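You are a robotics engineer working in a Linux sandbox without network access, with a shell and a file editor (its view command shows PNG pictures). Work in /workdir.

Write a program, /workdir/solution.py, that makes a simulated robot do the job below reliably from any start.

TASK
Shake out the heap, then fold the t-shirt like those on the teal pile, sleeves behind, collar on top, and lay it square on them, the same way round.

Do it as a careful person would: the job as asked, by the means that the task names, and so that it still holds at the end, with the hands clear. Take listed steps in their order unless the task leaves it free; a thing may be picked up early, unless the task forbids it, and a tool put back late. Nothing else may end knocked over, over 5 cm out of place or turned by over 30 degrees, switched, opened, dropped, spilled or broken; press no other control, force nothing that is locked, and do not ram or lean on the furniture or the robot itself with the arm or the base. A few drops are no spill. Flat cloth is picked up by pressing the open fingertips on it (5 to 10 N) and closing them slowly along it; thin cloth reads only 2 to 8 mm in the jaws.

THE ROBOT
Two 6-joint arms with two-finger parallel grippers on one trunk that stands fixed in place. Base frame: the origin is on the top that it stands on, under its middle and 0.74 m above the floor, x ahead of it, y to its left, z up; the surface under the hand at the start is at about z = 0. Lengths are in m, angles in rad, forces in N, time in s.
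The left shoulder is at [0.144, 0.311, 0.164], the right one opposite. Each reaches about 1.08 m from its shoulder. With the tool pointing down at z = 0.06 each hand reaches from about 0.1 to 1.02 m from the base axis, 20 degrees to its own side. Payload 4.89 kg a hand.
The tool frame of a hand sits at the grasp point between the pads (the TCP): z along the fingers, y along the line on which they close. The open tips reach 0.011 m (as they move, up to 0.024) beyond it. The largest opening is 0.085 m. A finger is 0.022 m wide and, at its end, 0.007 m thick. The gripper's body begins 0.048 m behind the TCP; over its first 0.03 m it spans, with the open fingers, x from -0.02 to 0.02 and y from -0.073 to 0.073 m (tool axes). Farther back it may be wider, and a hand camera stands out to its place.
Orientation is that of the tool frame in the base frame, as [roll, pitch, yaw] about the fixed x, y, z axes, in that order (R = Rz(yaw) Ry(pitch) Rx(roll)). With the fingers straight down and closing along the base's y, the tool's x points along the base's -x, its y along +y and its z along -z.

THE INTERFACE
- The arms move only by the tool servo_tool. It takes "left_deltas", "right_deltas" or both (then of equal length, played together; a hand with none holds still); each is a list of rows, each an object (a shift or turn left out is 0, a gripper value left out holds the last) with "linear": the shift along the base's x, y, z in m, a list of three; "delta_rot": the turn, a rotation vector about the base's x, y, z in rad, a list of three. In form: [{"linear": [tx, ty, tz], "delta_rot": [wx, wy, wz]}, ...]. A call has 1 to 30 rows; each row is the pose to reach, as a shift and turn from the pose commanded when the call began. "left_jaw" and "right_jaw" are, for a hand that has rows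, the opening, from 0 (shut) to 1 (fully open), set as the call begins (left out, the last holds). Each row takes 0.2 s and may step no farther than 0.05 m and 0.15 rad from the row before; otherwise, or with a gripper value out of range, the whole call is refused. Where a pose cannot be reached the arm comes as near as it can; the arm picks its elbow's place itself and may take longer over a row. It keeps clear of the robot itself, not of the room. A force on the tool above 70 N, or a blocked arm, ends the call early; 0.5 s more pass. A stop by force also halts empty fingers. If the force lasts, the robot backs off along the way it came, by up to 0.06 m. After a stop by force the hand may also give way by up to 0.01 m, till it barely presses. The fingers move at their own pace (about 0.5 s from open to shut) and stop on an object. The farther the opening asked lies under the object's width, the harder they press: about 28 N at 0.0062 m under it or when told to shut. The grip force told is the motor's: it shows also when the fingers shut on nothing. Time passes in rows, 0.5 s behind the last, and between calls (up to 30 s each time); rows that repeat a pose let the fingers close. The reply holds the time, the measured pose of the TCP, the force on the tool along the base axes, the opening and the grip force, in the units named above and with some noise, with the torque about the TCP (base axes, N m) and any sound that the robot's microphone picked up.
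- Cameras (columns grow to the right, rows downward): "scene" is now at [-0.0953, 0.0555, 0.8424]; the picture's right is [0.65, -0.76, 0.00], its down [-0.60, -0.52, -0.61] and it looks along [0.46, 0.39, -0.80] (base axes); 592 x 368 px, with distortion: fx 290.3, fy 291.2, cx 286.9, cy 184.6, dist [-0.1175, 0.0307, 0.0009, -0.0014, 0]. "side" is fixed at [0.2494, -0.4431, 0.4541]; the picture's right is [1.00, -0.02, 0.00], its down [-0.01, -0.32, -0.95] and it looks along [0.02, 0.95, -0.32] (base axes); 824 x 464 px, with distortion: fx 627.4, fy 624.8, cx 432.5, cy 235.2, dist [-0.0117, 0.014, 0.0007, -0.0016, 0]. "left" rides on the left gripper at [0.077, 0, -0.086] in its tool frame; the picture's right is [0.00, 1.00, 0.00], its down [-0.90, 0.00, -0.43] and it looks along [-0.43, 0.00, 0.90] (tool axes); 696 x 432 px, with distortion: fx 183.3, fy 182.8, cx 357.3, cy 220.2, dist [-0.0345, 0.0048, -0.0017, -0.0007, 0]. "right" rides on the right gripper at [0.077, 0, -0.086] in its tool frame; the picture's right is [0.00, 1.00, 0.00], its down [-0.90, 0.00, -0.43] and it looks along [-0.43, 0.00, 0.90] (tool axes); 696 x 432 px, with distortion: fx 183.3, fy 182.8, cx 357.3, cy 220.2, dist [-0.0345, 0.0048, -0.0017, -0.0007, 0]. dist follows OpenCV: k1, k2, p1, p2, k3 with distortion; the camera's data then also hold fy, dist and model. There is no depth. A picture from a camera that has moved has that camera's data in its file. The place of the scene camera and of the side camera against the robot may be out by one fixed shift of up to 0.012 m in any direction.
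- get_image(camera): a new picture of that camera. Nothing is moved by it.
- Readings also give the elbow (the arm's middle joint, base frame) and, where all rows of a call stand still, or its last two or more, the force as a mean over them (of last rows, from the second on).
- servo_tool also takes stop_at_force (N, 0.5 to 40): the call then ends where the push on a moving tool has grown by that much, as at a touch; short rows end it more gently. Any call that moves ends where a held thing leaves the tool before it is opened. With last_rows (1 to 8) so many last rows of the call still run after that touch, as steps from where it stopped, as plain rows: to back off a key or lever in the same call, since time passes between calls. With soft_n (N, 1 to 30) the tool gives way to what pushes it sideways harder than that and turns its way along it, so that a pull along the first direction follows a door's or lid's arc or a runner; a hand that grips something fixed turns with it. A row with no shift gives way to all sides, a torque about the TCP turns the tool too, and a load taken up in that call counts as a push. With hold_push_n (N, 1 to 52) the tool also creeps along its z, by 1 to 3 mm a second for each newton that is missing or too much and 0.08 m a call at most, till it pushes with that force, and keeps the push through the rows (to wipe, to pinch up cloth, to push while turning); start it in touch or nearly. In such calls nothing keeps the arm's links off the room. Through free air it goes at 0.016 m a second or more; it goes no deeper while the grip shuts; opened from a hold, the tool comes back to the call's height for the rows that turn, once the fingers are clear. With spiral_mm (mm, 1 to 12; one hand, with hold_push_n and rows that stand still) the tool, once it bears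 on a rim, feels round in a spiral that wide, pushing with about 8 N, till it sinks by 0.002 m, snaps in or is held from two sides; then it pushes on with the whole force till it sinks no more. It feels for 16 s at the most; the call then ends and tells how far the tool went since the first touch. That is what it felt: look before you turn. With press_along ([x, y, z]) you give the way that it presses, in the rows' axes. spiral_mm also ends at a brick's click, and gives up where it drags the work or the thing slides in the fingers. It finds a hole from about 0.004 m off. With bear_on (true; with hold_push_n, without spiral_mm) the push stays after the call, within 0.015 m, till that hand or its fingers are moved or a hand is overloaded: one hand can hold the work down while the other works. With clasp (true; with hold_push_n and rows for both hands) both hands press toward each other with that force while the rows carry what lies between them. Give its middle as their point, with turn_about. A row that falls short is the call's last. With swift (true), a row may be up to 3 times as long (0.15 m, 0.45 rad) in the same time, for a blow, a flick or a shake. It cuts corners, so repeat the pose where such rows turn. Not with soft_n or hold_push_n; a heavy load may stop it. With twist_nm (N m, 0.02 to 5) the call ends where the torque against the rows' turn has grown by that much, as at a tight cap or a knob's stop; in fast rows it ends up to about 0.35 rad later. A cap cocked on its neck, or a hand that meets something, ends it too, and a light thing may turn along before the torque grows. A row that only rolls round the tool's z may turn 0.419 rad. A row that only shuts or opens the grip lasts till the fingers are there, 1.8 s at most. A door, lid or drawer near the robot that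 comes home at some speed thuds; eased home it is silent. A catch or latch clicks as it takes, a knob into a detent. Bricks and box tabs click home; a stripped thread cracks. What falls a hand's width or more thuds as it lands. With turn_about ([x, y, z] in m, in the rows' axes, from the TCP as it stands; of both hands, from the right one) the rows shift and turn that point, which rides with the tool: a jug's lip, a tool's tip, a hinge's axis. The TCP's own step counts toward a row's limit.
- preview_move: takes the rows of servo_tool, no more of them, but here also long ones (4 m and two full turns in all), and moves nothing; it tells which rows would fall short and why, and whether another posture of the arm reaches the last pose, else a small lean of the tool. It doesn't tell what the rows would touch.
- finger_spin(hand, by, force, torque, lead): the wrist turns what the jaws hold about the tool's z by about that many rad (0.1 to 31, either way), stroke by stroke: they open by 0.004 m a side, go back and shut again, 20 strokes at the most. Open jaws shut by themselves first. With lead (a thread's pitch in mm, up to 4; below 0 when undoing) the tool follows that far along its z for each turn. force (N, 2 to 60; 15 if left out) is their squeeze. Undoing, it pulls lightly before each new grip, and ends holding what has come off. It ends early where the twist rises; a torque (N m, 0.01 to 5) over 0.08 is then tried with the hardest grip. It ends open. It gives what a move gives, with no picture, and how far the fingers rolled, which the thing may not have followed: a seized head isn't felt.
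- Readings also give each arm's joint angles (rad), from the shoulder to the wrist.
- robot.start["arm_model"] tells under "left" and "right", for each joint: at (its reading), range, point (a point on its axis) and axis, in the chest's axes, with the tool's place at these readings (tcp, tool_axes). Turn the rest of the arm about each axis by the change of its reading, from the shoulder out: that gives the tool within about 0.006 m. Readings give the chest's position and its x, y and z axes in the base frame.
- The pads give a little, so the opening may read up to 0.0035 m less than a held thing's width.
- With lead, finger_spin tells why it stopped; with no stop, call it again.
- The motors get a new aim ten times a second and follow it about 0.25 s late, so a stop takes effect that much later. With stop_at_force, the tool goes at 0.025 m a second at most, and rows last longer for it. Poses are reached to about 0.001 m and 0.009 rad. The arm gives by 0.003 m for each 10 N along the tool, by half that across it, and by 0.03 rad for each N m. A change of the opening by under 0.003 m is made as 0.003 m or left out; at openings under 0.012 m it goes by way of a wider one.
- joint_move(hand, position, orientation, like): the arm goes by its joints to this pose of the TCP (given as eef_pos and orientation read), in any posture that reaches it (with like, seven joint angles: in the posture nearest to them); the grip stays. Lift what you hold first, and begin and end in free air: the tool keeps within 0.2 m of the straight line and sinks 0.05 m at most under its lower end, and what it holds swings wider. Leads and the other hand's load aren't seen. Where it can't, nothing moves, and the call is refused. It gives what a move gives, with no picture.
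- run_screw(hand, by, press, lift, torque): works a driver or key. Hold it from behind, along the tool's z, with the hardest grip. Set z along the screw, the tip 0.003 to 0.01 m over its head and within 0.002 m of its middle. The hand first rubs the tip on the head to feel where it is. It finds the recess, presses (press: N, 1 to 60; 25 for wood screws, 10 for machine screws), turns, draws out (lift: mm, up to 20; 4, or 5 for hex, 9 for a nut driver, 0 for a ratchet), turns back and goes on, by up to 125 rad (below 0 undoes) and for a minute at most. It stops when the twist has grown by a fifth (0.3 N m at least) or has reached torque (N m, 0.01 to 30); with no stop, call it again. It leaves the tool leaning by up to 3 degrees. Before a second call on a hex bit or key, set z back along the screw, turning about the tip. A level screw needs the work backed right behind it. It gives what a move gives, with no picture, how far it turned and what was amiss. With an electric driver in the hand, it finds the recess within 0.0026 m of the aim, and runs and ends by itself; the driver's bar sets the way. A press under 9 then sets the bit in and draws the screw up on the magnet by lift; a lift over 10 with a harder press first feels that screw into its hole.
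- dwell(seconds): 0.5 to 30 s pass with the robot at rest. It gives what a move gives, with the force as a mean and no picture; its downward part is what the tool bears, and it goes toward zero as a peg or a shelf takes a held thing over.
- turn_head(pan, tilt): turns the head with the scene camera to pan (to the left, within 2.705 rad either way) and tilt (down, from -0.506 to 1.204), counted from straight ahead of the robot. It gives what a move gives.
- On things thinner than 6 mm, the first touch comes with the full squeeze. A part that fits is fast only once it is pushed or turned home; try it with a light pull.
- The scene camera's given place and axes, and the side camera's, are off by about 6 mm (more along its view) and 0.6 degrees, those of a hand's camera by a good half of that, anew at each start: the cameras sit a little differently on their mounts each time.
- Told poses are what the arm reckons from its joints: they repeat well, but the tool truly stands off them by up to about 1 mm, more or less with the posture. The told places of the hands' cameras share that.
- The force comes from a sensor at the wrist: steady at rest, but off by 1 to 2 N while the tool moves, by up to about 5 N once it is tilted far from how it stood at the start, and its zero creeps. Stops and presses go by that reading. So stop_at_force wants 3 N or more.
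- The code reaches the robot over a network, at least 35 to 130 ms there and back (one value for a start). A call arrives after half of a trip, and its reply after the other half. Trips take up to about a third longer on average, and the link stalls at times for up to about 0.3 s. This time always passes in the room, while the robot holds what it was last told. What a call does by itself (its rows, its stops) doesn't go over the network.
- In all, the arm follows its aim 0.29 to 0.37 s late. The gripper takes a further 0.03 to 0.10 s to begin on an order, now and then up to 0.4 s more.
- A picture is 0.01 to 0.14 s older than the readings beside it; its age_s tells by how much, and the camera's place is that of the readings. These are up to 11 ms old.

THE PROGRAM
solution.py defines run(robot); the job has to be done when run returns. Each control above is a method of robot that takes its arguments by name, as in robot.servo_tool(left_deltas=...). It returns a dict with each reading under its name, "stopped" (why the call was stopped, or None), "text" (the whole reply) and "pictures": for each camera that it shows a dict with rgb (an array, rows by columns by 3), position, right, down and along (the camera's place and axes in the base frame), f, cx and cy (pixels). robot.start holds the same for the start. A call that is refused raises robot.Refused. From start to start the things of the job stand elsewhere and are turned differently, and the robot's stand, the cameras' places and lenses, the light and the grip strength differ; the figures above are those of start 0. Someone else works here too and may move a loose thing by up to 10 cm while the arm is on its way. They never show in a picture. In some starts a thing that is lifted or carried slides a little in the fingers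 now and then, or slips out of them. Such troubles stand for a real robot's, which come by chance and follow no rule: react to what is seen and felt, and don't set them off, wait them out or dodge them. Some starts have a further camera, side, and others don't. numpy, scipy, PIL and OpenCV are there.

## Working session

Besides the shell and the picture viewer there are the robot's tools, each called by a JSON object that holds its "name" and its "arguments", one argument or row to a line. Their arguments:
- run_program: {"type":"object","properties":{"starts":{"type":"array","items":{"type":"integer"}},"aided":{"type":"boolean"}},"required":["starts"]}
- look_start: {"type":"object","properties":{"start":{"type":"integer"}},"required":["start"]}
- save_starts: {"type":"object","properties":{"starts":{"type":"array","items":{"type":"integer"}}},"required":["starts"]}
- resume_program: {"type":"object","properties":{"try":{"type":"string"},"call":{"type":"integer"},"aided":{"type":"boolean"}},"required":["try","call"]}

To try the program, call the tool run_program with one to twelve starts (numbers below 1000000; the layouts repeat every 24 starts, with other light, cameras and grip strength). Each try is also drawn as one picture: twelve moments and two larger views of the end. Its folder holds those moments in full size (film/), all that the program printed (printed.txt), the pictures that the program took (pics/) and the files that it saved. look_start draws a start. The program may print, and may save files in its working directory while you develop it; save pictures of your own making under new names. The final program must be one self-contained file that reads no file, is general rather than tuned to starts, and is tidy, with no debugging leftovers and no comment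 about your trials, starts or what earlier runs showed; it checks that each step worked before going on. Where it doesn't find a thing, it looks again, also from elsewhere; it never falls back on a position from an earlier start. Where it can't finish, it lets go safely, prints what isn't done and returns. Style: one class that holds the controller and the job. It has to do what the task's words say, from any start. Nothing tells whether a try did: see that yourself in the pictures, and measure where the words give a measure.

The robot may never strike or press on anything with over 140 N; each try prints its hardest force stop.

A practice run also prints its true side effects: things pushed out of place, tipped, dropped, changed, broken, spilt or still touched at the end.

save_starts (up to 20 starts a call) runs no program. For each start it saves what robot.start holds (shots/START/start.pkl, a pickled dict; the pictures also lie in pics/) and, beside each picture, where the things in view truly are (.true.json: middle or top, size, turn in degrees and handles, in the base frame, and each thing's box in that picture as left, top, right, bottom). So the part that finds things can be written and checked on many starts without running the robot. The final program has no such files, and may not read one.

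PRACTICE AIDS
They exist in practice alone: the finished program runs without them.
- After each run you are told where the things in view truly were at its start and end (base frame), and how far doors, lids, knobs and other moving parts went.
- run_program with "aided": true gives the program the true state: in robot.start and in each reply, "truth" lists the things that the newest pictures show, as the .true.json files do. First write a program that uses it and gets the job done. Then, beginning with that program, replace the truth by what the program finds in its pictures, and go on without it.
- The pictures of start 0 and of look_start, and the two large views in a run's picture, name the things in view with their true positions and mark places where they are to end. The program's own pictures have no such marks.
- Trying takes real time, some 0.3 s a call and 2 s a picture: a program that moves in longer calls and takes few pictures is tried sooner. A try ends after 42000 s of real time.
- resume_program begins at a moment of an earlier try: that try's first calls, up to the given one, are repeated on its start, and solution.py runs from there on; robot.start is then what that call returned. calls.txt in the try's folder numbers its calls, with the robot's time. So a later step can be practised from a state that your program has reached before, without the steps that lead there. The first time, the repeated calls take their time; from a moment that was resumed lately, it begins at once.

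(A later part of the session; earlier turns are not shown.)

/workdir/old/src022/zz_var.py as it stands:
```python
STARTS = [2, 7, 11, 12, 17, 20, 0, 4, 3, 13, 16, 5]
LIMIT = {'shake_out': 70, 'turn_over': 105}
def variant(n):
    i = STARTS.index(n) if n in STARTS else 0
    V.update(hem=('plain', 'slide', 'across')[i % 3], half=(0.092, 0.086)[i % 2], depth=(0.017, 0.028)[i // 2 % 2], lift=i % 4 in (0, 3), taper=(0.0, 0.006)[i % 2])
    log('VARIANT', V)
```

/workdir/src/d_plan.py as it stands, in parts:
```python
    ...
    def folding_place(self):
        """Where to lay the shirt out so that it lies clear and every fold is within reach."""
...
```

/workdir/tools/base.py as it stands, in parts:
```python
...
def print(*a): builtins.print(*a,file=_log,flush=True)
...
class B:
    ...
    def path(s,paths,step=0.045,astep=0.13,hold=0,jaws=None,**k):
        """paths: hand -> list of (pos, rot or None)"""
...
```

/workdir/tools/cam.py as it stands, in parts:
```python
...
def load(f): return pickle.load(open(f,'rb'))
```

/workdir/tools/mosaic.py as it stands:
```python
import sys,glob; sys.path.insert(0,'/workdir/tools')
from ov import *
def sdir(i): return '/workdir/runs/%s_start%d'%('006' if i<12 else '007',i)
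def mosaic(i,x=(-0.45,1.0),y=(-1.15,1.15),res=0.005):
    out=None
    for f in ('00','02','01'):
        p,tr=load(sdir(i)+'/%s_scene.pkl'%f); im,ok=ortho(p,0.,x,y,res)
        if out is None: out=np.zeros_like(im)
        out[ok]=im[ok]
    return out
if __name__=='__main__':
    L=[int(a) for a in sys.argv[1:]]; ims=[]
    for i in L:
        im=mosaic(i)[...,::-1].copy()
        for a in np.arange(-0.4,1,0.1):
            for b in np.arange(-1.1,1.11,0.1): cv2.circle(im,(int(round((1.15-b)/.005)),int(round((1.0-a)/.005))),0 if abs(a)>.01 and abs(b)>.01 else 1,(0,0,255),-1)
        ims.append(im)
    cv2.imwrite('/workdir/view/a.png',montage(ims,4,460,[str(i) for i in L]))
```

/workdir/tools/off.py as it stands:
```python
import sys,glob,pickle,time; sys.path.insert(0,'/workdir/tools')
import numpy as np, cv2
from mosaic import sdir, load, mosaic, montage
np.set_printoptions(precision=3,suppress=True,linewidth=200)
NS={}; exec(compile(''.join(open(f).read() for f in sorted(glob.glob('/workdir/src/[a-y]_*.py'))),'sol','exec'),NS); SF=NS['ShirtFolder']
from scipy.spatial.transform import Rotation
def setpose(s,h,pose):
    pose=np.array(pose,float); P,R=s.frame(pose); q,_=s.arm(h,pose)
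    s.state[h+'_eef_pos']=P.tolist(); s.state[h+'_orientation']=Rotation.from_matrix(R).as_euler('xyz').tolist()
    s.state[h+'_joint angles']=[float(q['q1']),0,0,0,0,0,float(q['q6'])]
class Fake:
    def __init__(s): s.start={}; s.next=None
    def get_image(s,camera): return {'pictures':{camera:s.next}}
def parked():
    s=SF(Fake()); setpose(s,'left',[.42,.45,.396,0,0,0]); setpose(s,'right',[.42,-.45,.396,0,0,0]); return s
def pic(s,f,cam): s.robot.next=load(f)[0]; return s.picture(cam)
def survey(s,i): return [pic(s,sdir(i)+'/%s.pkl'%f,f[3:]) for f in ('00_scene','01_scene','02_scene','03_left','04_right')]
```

```bash
cd /workdir; sed -n '/STEP shake_out/,$p' /tmp/mock_start2/log.txt | grep -v "hold_push" | cut -c1-150 | sed 's/\[0.0, 0.0, 0.0\]//g' | head -100; cat > /tmp/t.py <<'EOF'
import sys; sys.path.insert(0,'/workdir/tools')
from off import *
L=pickle.load(open('/workdir/tools/layouts.pkl','rb'))
for i in map(int,sys.argv[1:]):
    s=parked(); s.table=L[i]['table']; s.pile=L[i]['pile']; t=time.time()
    place=s.folding_place(); print(i,s.pile['centre'],np.degrees(s.pile['heading']),time.time()-t)
    for c,k,p in s.costs[:12]: print('  %.1f'%c,k,p[:2],'%.0f'%np.degrees(p[2]),s.parts[k][2])
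EOF
tools/py /tmp/t.py 5 7
```

```text
STEP shake_out 11.2 
PLAN shake_out cost 0.4 apart 0.072
PLAN   left slack 0.021 [0.275 0.326 0.005 0.121 0.241 0.09 ] [ 0.38   0.306  0.04   0.691 -0.038  0.046] spin 33 leans 0.26 0.06
PLAN   right slack 0.025 [ 0.292  0.124  0.002 -0.008 -0.001 -0.06 ] [ 0.618 -0.003  0.04   0.561  0.032 -0.051] spin 33 leans 0.06 0.06
    servo_tool 6 t 13.0 real 0 L [0.275 0.326 0.09  0.121 0.241 0.09 ]  0.0595 R [ 0.292  0.124  0.087 -0.008 -0.001 -0.06 ] [0.0, 0.0,
    servo_tool 3 t 14.2 real 0 L [0.275 0.326 0.005 0.121 0.241 0.09 ]  0.0595 R [ 0.292  0.124  0.002 -0.008 -0.001 -0.06 ] [0.0, 0.0,
    servo_tool 1 t 15.6 real 0 L [0.275 0.326 0.005 0.121 0.241 0.09 ]  0.0425 R [ 0.292  0.124  0.002 -0.008 -0.001 -0.06 ] [0.0, 0.0,
    servo_tool 1 t 17.0 real 0 L [0.275 0.326 0.005 0.121 0.241 0.09 ]  0.028050000000000002 R [ 0.292  0.124  0.002 -0.008 -0.001 -0.0
    servo_tool 1 t 18.4 real 0 L [0.275 0.326 0.005 0.121 0.241 0.09 ]  0.014450000000000003 R [ 0.292  0.124  0.002 -0.008 -0.001 -0.0
    servo_tool 1 t 19.2 real 0 L [0.275 0.326 0.005 0.121 0.241 0.09 ]  0.004 R [ 0.292  0.124  0.002 -0.008 -0.001 -0.06 ] [0.0, 0.0, 
PINCH shake_out [0.004, 0.004]
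    servo_tool 17 t 23.2 real 0 L [ 0.138  0.063  0.4    0.691 -0.038  0.046]  0.004 R [ 0.321 -0.175  0.4    0.561  0.032 -0.051] [0.0
    servo_tool 1 t 24.0 real 0 L [ 0.132  0.07   0.4    0.691 -0.038  0.046]  0.004 R [ 0.326 -0.182  0.4    0.561  0.032 -0.051] [0.0,
    servo_tool 1 t 24.8 real 0 L [ 0.127  0.078  0.4    0.691 -0.038  0.046]  0.004 R [ 0.332 -0.189  0.4    0.561  0.032 -0.051] [0.0,
    servo_tool 1 t 25.6 real 0 L [ 0.122  0.085  0.4    0.691 -0.038  0.046]  0.004 R [ 0.337 -0.196  0.4    0.561  0.032 -0.051] [0.0,
    servo_tool 1 t 26.4 real 0 L [ 0.116  0.092  0.4    0.691 -0.038  0.046]  0.004 R [ 0.342 -0.203  0.4    0.561  0.032 -0.051] [0.0,
    servo_tool 1 t 27.2 real 0 L [ 0.111  0.099  0.4    0.691 -0.038  0.046]  0.004 R [ 0.348 -0.21   0.4    0.561  0.032 -0.051] [0.0,
    servo_tool 1 t 28.0 real 0 L [ 0.105  0.106  0.4    0.691 -0.038  0.046]  0.004 R [ 0.353 -0.218  0.4    0.561  0.032 -0.051] [0.0,
    servo_tool 1 t 28.8 real 0 L [ 0.1    0.113  0.4    0.691 -0.038  0.046]  0.004 R [ 0.359 -0.225  0.4    0.561  0.032 -0.051] [0.0,
    servo_tool 14 t 32.2 real 0 L [ 0.1    0.113  0.4    0.691 -0.038  0.046]  0.004 R [ 0.359 -0.225  0.4    0.561  0.032 -0.051] [0.0
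    servo_tool 13 t 35.4 real 0 L [ 0.369  0.32   0.04   0.691 -0.038  0.046]  0.004 R [ 0.629 -0.018  0.04   0.561  0.032 -0.051] [0.0
    servo_tool 5 t 37.0 real 0 L [ 0.368  0.322  0.165  0.691 -0.038  0.046]  0.025500000000000002 R [ 0.63  -0.02   0.165  0.561  0.03
DONE shake_out 37.0 (array([0.38, 0.06]), np.float64(0.6544984694978693)) 
    servo_tool 6 t 38.8 real 0 L [ 0.368  0.322  0.165  0.691 -0.038  0.046]  0.025500000000000002 R [ 0.428  0.128  0.356  0.5    0.17
HEM [-2.502  0.996] print 0.0039 cut 0.00 area 0.116 length 0.333
STEP turn_over 38.8 
PLAN turn_over cost 0.0 apart 0.092
PLAN   left slack 0.042 [ 0.184  0.083 -0.002 -0.916 -0.048 -0.037] [ 0.426  0.367  0.012 -0.916 -0.048 -0.037] spin 0 leans 0.06 0.06
PLAN   right slack 0.030 [ 0.352 -0.136 -0.002 -0.916 -0.048 -0.037] [ 0.596  0.145  0.012 -0.916 -0.048 -0.037] spin 0 leans 0.06 0.06
    servo_tool 6 t 40.6 real 0 L [ 0.184  0.083  0.083 -0.916 -0.048 -0.037]  0.0595 R [ 0.352 -0.136  0.083 -0.916 -0.048 -0.037] [0.0
    servo_tool 3 t 41.8 real 0 L [ 0.184  0.083 -0.002 -0.916 -0.048 -0.037]  0.0595 R [ 0.352 -0.136 -0.002 -0.916 -0.048 -0.037] [0.0
    servo_tool 1 t 43.2 real 0 L [ 0.184  0.083 -0.002 -0.916 -0.048 -0.037]  0.0425 R [ 0.352 -0.136 -0.002 -0.916 -0.048 -0.037] [0.0
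    servo_tool 1 t 44.6 real 0 L [ 0.184  0.083 -0.002 -0.916 -0.048 -0.037]  0.028050000000000002 R [ 0.352 -0.136 -0.002 -0.916 -0.04
    servo_tool 1 t 46.0 real 0 L [ 0.184  0.083 -0.002 -0.916 -0.048 -0.037]  0.014450000000000003 R [ 0.352 -0.136 -0.002 -0.916 -0.04
    servo_tool 1 t 46.8 real 0 L [ 0.184  0.083 -0.002 -0.916 -0.048 -0.037]  0.004 R [ 0.352 -0.136 -0.002 -0.916 -0.048 -0.037] [0.0,
PINCH turn_over [0.004, 0.004]
    servo_tool 18 t 51.0 real 0 L [ 0.094  0.096  0.49  -0.916 -0.048 -0.037]  0.004 R [ 0.264 -0.125  0.49  -0.916 -0.048 -0.037] [0.0
    servo_tool 18 t 55.2 real 0 L [ 0.426  0.367  0.012 -0.916 -0.048 -0.037]  0.004 R [ 0.596  0.145  0.012 -0.916 -0.048 -0.037] [0.0
    servo_tool 5 t 56.8 real 0 L [ 0.461  0.394  0.093 -0.916 -0.048 -0.037]  0.025500000000000002 R [ 0.632  0.172  0.093 -0.916 -0.04
DONE turn_over 56.8 None 
    servo_tool 6 t 58.6 real 0 L [ 0.461  0.394  0.093 -0.916 -0.048 -0.037]  0.025500000000000002 R [ 0.409  0.061  0.371 -1.     0.17
HEM [0.658 1.004] print 0.0001 cut 0.06 area 0.151 length 0.443
DONE spread_out 58.6  
STEP fold_sides 58.6 
FLAT (array([0.352, 0.134]), np.float64(0.6532556940282876), np.float64(0.4398470095899466))
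PLAN fold_sides cost 2.0 apart 0.022
PLAN   left slack 0.011 [ 0.126  0.259  0.003 -1.888 -0.213 -0.456] [ 0.262  0.082  0.015 -1.888  0.166 -0.316] spin 0 leans 0.50 0.36
PLAN   right slack 0.023 [ 0.428  0.368 -0.002  0.653 -0.036  0.048] [ 0.461  0.325  0.015  0.653  0.328 -0.629] spin 0 leans 0.06 0.71
    servo_tool 9 t 61.0 real 0 L [ 0.126  0.259  0.088 -1.888 -0.213 -0.456]  0.0595 R [ 0.428  0.368  0.083  0.653 -0.036  0.048] [0.0
    servo_tool 3 t 62.2 real 0 L [ 0.126  0.259  0.003 -1.888 -0.213 -0.456]  0.0595 R [ 0.428  0.368 -0.002  0.653 -0.036  0.048] [0.0
    servo_tool 1 t 63.6 real 0 L [ 0.126  0.259  0.003 -1.888 -0.213 -0.456]  0.0425 R [ 0.428  0.368 -0.002  0.653 -0.036  0.048] [0.0
    servo_tool 1 t 65.0 real 0 L [ 0.126  0.259  0.003 -1.888 -0.213 -0.456]  0.028050000000000002 R [ 0.428  0.368 -0.002  0.653 -0.03
    servo_tool 1 t 66.4 real 0 L [ 0.126  0.259  0.003 -1.888 -0.213 -0.456]  0.014450000000000003 R [ 0.428  0.368 -0.002  0.653 -0.03
    servo_tool 1 t 67.2 real 0 L [ 0.126  0.259  0.003 -1.888 -0.213 -0.456]  0.004 R [ 0.428  0.368 -0.002  0.653 -0.036  0.048] [0.0,
PINCH fold_sides [0.004, 0.004]
    servo_tool 14 t 70.6 real 0 L [ 0.262  0.082  0.015 -1.888  0.166 -0.316]  0.004 R [ 0.461  0.325  0.015  0.653  0.328 -0.629] [0.0
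    servo_tool 5 t 72.2 real 0 L [ 0.268  0.069  0.137 -1.888  0.166 -0.316]  0.025500000000000002 R [ 0.473  0.302  0.13   0.653  0.32
    servo_tool 3 t 73.4 real 0 L [ 0.2   -0.     0.17  -1.888 -0.     0.   ]  0.025500000000000002 R [ 0.474  0.172  0.343  0.     0.17
PLAN fold_sides cost 0.1 apart 0.017
PLAN   left slack 0.049 [ 0.596  0.148 -0.002  0.653  0.036 -0.048] [ 0.562  0.192  0.015  0.653 -0.328  0.429] spin 0 leans 0.06 0.54
PLAN   right slack 0.049 [ 0.415 -0.116 -0.002  0.653  0.036 -0.048] [ 0.293  0.044  0.015  0.653 -0.328  0.429] spin 0 leans 0.06 0.54
    servo_tool 11 t 76.2 real 0 L [ 0.596  0.148  0.083  0.653  0.036 -0.048]  0.0595 R [ 0.415 -0.116  0.083  0.653  0.036 -0.048] [0.
    servo_tool 3 t 77.4 real 0 L [ 0.596  0.148 -0.002  0.653  0.036 -0.048]  0.0595 R [ 0.415 -0.116 -0.002  0.653  0.036 -0.048] [0.0
    servo_tool 1 t 78.8 real 0 L [ 0.596  0.148 -0.002  0.653  0.036 -0.048]  0.0425 R [ 0.415 -0.116 -0.002  0.653  0.036 -0.048] [0.0
    servo_tool 1 t 80.2 real 0 L [ 0.596  0.148 -0.002  0.653  0.036 -0.048]  0.028050000000000002 R [ 0.415 -0.116 -0.002  0.653  0.03
    servo_tool 1 t 81.6 real 0 L [ 0.596  0.148 -0.002  0.653  0.036 -0.048]  0.014450000000000003 R [ 0.415 -0.116 -0.002  0.653  0.03
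    servo_tool 1 t 82.4 real 0 L [ 0.596  0.148 -0.002  0.653  0.036 -0.048]  0.004 R [ 0.415 -0.116 -0.002  0.653  0.036 -0.048] [0.0,
PINCH fold_sides [0.004, 0.004]
    servo_tool 12 t 85.4 real 0 L [ 0.562  0.192  0.015  0.653 -0.328  0.429]  0.004 R [ 0.293  0.044  0.015  0.653 -0.328  0.429] [0.0
    servo_tool 5 t 87.0 real 0 L [ 0.55   0.208  0.134  0.653 -0.328  0.429]  0.025500000000000002 R [ 0.28   0.06   0.134  0.653 -0.32
DONE fold_sides 87.0 (array([0.352, 0.134]), np.float64(0.6532556940282876)) 
STEP halve 87.0 (array([0.352, 0.134]), np.float64(0.6532556940282876))
    servo_tool 3 t 88.2 real 0 L [ 0.413  0.163  0.325  1.    -0.175  0.303]  0.085 R [ 0.2   -0.     0.17   0.653 -0.     0.   ] [0.0,
BOX halve {'centre': array([0.353, 0.135]), 'heading': np.float64(0.6531693523768423), 'size': array([0.441, 0.184])}
    servo_tool 3 t 89.4 real 0 L [ 0.414  0.164  0.355  1.    -0.175  0.303]  0.085 R [ 0.2   -0.     0.17   0.653 -0.     0.   ] [0.0,
BOX halve {'centre': array([0.353, 0.135]), 'heading': np.float64(0.6548322301614877), 'size': array([0.441, 0.184])}
PLAN halve cost 2.4 apart 0.034
PLAN   left slack 0.020 [ 0.164  0.079  0.003 -2.487 -0.29  -0.033] [ 0.493  0.332  0.02  -2.487  0.543  0.406] spin 0 leans 0.29 0.68
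PLAN   right slack 0.010 [ 0.251 -0.034  0.003  0.655 -0.107 -0.271] [ 0.581  0.219  0.02   0.655  0.245 -0.113] spin 0 leans 0.29 0.27
    servo_tool 15 t 93.0 real 0 L [ 0.164  0.079  0.088 -2.487 -0.29  -0.033]  0.0595 R [ 0.251 -0.034  0.088  0.655 -0.107 -0.271] [0.
    servo_tool 3 t 94.2 real 0 L [ 0.164  0.079  0.003 -2.487 -0.29  -0.033]  0.0595 R [ 0.251 -0.034  0.003  0.655 -0.107 -0.271] [0.0
    servo_tool 1 t 95.6 real 0 L [ 0.164  0.079  0.003 -2.487 -0.29  -0.033]  0.0425 R [ 0.251 -0.034  0.003  0.655 -0.107 -0.271] [0.0
    servo_tool 1 t 97.0 real 0 L [ 0.164  0.079  0.003 -2.487 -0.29  -0.033]  0.028050000000000002 R [ 0.251 -0.034  0.003  0.655 -0.10
    servo_tool 1 t 98.4 real 0 L [ 0.164  0.079  0.003 -2.487 -0.29  -0.033]  0.014450000000000003 R [ 0.251 -0.034  0.003  0.655 -0.10
    servo_tool 1 t 99.2 real 0 L [ 0.164  0.079  0.003 -2.487 -0.29  -0.033]  0.004 R [ 0.251 -0.034  0.003  0.655 -0.107 -0.271] [0.0,
PINCH halve [0.004, 0.004]
    servo_tool 15 t 102.8 real 0 L [ 0.493  0.332  0.02  -2.487  0.543  0.406]  0.004 R [ 0.581  0.219  0.02   0.655  0.245 -0.113] [0.
    servo_tool 5 t 104.4 real 0 L [ 0.514  0.347  0.136 -2.487  0.543  0.406]  0.025500000000000002 R [ 0.59   0.214  0.144  0.655  0.2
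DONE halve 104.4 (array([0.459, 0.216]), np.float64(0.6548322301614877)) 
STEP stack 104.4 (array([0.459, 0.216]), np.float64(0.6548322301614877))
    servo_tool 9 t 106.8 real 0 L [ 0.514  0.347  0.136 -2.487  0.543  0.406]  0.025500000000000002 R [ 0.156 -0.137  0.259  1.5   -0.3
BOX stack {'centre': array([ 0.113, -0.212]), 'heading': np.float64(1.4711276561567357), 'size': array([0.196, 0.236])}
BOX stack {'centre': array([ 0.113, -0.212]), 'heading': np.float64(-0.09966867063816091), 'size': array([0.236, 0.196])}
    servo_tool 3 t 108.0 real 0 L [ 0.379  0.204  0.274 -2.5    0.175 -0.303]  0.085 R [ 0.156 -0.137  0.259  1.5   -0.35   0.   ] [0.0
PACKET (array([0.373, 0.151]), np.float64(0.6541400325214067), np.float64(0.2197733486007197), np.float64(0.18035988113322396))
PLAN stack cost 0.3 apart 0.073
PLAN   left slack 0.130 [0.42 0.45 0.4  0.   0.   0.  ] [0.42 0.45 0.4  0.   0.   0.  ] spin 0 leans 0.00 0.00
PLAN   right slack 0.018 [ 0.388  0.162  0.001  2.225 -0.119 -0.091] [ 0.026 -0.203  0.06   1.471 -0.149  0.215] spin -43 leans 0.15 0.26
    servo_tool 12 t 111.0 real 0 L [ 0.42  0.45  0.4   0.   -0.   -0.  ]  0.085 R [ 0.388  0.162  0.086  2.225 -0.119 -0.091] [0.0, 0.0
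    servo_tool 3 t 112.2 real 0 L [ 0.42  0.45  0.4   0.   -0.   -0.  ]  0.085 R [ 0.388  0.162  0.001  2.225 -0.119 -0.091] [0.0, 0.0,
5 [0.315 0.014] -147.2647705078125 18.44494390487671
  13.8 2 [ 0.5  -0.28] 52 [3.0, 1.5, 2.2, 2.8, 1.0]
  32.8 4 [ 0.44 -0.3 ] 45 [19.4, 2.4, 2.8, 3.5, 1.1]
  44.5 0 [ 0.5  -0.28] -165 [1.7, 35.1, 0.9, 5.4, 0.2]
  50.9 20 [ 0.5  -0.32] 67 [34.3, 7.1, 1.1, 1.8, 0.7]
  52.4 8 [ 0.52 -0.3 ] 37 [1.1, 5.2, 37.9, 2.6, 1.1]
  63.3 5 [ 0.5  -0.34] 172 [9.7, 42.0, 0.9, 6.8, 0.2]
  63.6 3 [ 0.48 -0.3 ] -90 [1.7, 0.4, 0.6, 57.0, 0.6]
  64.1 11 [ 0.5  -0.28] -30 [4.8, 0.6, 9.4, 43.9, 0.6]
  98.2 7 [ 0.54 -0.32] -113 [1.6, 25.4, 6.5, 59.7, 0.7]
  117.5 19 [ 0.42 -0.36] 60 [67.8, 36.8, 2.0, 4.1, 0.9]
  118.9 22 [ 0.48 -0.34] 150 [74.7, 23.8, 4.6, 9.3, 0.2]
  122.1 12 [ 0.42 -0.36] 30 [66.5, 2.1, 41.1, 6.0, 1.2]
7 [ 0.001 -0.2  ] 14.036244392395016 13.015734672546387
  8.5 11 [0.3  0.08] -83 [3.1, 1.4, 0.2, 2.4, 0.3]
  11.0 13 [0.26 0.12] -75 [5.3, 0.5, 0.2, 3.3, 0.3]
  11.7 14 [0.28 0.14] 52 [4.4, 2.6, 0.5, 2.6, 0.2]
  13.6 6 [0.32 0.18] 52 [3.3, 3.3, 2.8, 3.2, 0.2]
  13.8 2 [0.32 0.1 ] 45 [5.8, 1.6, 2.6, 3.5, 0.1]
  15.0 0 [0.32 0.16] 37 [4.6, 2.9, 2.8, 4.4, 0.2]
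  15.4 1 [0.32 0.1 ] 22 [5.1, 3.3, 1.5, 5.2, 0.1]
  15.9 7 [0.32 0.04] 37 [6.4, 1.5, 2.1, 5.1, 0.1]
  16.7 5 [0.34 0.08] -68 [1.6, 10.5, 0.3, 3.4, 0.2]
  21.8 10 [0.36 0.02] -75 [1.3, 16.6, 1.1, 1.7, 0.3]
  21.8 8 [0.34 0.14] -68 [5.5, 10.7, 0.1, 4.5, 0.2]
  24.7 3 [0.34 0.06] 60 [2.2, 1.5, 17.8, 2.5, 0.1]
```

```bash
cd /workdir; cat src/*.py > solution.py; cp -r src old/src023; wc -l src/*.py; python3 -c "import ast;ast.parse(open('solution.py').read())"; cat src/zz_var.py; cat src/z_dev.py
```

```text
  178 src/a_model.py
  273 src/b_see.py
  181 src/c_move.py
  275 src/d_plan.py
  163 src/e_job.py
   65 src/z_dev.py
    6 src/zz_var.py
 1141 total
STARTS = [2, 7, 11, 12, 17, 20, 0, 4, 3, 13, 16, 5]
LIMIT = {'shake_out': 90, 'turn_over': 130}
def variant(n):
    i = STARTS.index(n) if n in STARTS else 0
    V.update(carry=('one', 'along', 'across', 'one', 'along', 'across', 'one', 'one', 'along', 'one', 'across', 'along')[i], roll=(0.15, 0.3)[i % 2], arc=(0.55, 0.8)[i // 2 % 2])
    log('VARIANT', V)


import os, pickle, time, traceback, builtins, copy
np.set_printoptions(precision=3, suppress=True, linewidth=200)
_log = None
def log(*a):
    global _log
    _log = _log or open('log.txt', 'a')
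    builtins.print(*a, file=_log, flush=True)
class Enough(Exception): pass
class Dev(ShirtFolder):
    step = 'start'; count = 0; extra = True; last = None
    def call(self, name, **k):
        t = time.time(); r = super().call(name, **k); L = self.state
        n = max([len(v) for kk, v in k.items() if kk.endswith('deltas')] + [0])
        log('   ', name, n, 't', L['t'], 'real %.0f' % (time.time() - t), *[x for h in HANDS for x in (h[0].upper(), self.pose(h), L[h + '_ft_force'], L[h + '_grip_width'])], r.get('stopped') or '')
        return r
    def save(self, p, name):
        f = '%02d_%s_%s.pkl' % (self.count, self.step, name); p['pile'] = self.pile; pickle.dump((p, None), open(f, 'wb')); self.count += 1; return f
    def picture(self, cam):
        p = super().picture(cam); self.last = (p, self.save(p, 'look' if cam != 'scene' else 'scene')); return p
    def snap(self, name, cams):
        for cam in cams:
            if self.extra and cam in self.robot.start['pictures']: self.save(self.robot.get_image(camera=cam)['pictures'][cam], name + cam[:2])
    def take(self, plan, shape):
        cost, paths = plan
        p, f = self.last; p['marks'] = [(k, path[i, :2]) for path in paths.values() for k, i in ((0, 1), (1, -3))]; pickle.dump((p, None), open(f, 'wb'))
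        log('PLAN', self.step, 'cost %.1f' % cost, 'apart %.3f' % self.apart(*[self.arm(h, paths[h])[1] for h in HANDS]).min() if len(paths) == 2 else '')
        for h, p in paths.items(): log('PLAN  ', h, 'slack %.3f' % self.slack(h, p)[0].min(), p[1], p[-3], 'spin %.0f leans %.2f %.2f' % (np.degrees(p[-3, 3] - p[1, 3]), np.linalg.norm(p[1, 4:]), np.linalg.norm(p[-3, 4:])))
        super().take(plan, shape); log('PINCH', self.step, [self.state[h + '_grip_width'] for h in self.busy])
        if self.step == 'stack': self.snap('grip', ('side',) + tuple(self.busy))
    def carry(self, first, last):
        if self.step == 'stack' and last == -2:
            self.snap('hang', ('side', 'scene') + HANDS); super().carry(first, -4); self.snap('mid', ('side', 'scene')); first = -4
        super().carry(first, last)
    def release(self, *a):
        if self.step in ('stack', 'halve'): self.snap('down', ('side',) + tuple(self.busy))
        super().release(*a)
    def measure_packet(self, *a):
        r = super().measure_packet(*a); log('PACKET', r); return r
    def folding_place(self):
        self.place = super().folding_place(); log('PLACE', self.place); return self.place
    def centre_line(self, *a):
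        r = super().centre_line(*a); log('FLAT', r); return r
    def find_hem(self, shape, *a):
        r = super().find_hem(shape, *a); log('HEM', np.array(r), 'print %.4f cut %.2f area %.3f length %.3f' % (shape['print'], shape['cut'], len(shape['points']) * CELL ** 2, np.ptp(shape['points'] @ self.unit(r[0])))); return r
    def box_round(self, *a):
        r = super().box_round(*a)
        if self.step != 'survey': log('BOX', self.step, r)
        return r
def _stage(name):
    f = getattr(ShirtFolder, name)
    def g(self, *a, **k):
        if self.state['t'] > LIMIT.get(name, 1e9): raise Enough(name)
        old = self.step; self.step = name; log('STEP', name, self.state['t'], a if len(str(a)) < 300 else '')
        try: r = f(self, *a, **k)
        except RuntimeError as e: log('FAIL', name, self.state['t'], e); raise
        finally: self.step = old
        log('DONE', name, self.state['t'], r if len(str(r)) < 300 else '', self.pile if name in ('survey', 'stack') else ''); return r
    setattr(Dev, name, g)
for _n in ('survey', 'spread_out', 'shake_out', 'turn_over', 'fold_sides', 'halve', 'stack', 'check', 'let_go'): _stage(_n)
def run(robot):
    n = int(os.getcwd().split('start')[-1]); variant(n)
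    try: Dev(robot).do_job()
    except Exception: log(traceback.format_exc()); print(traceback.format_exc())
```

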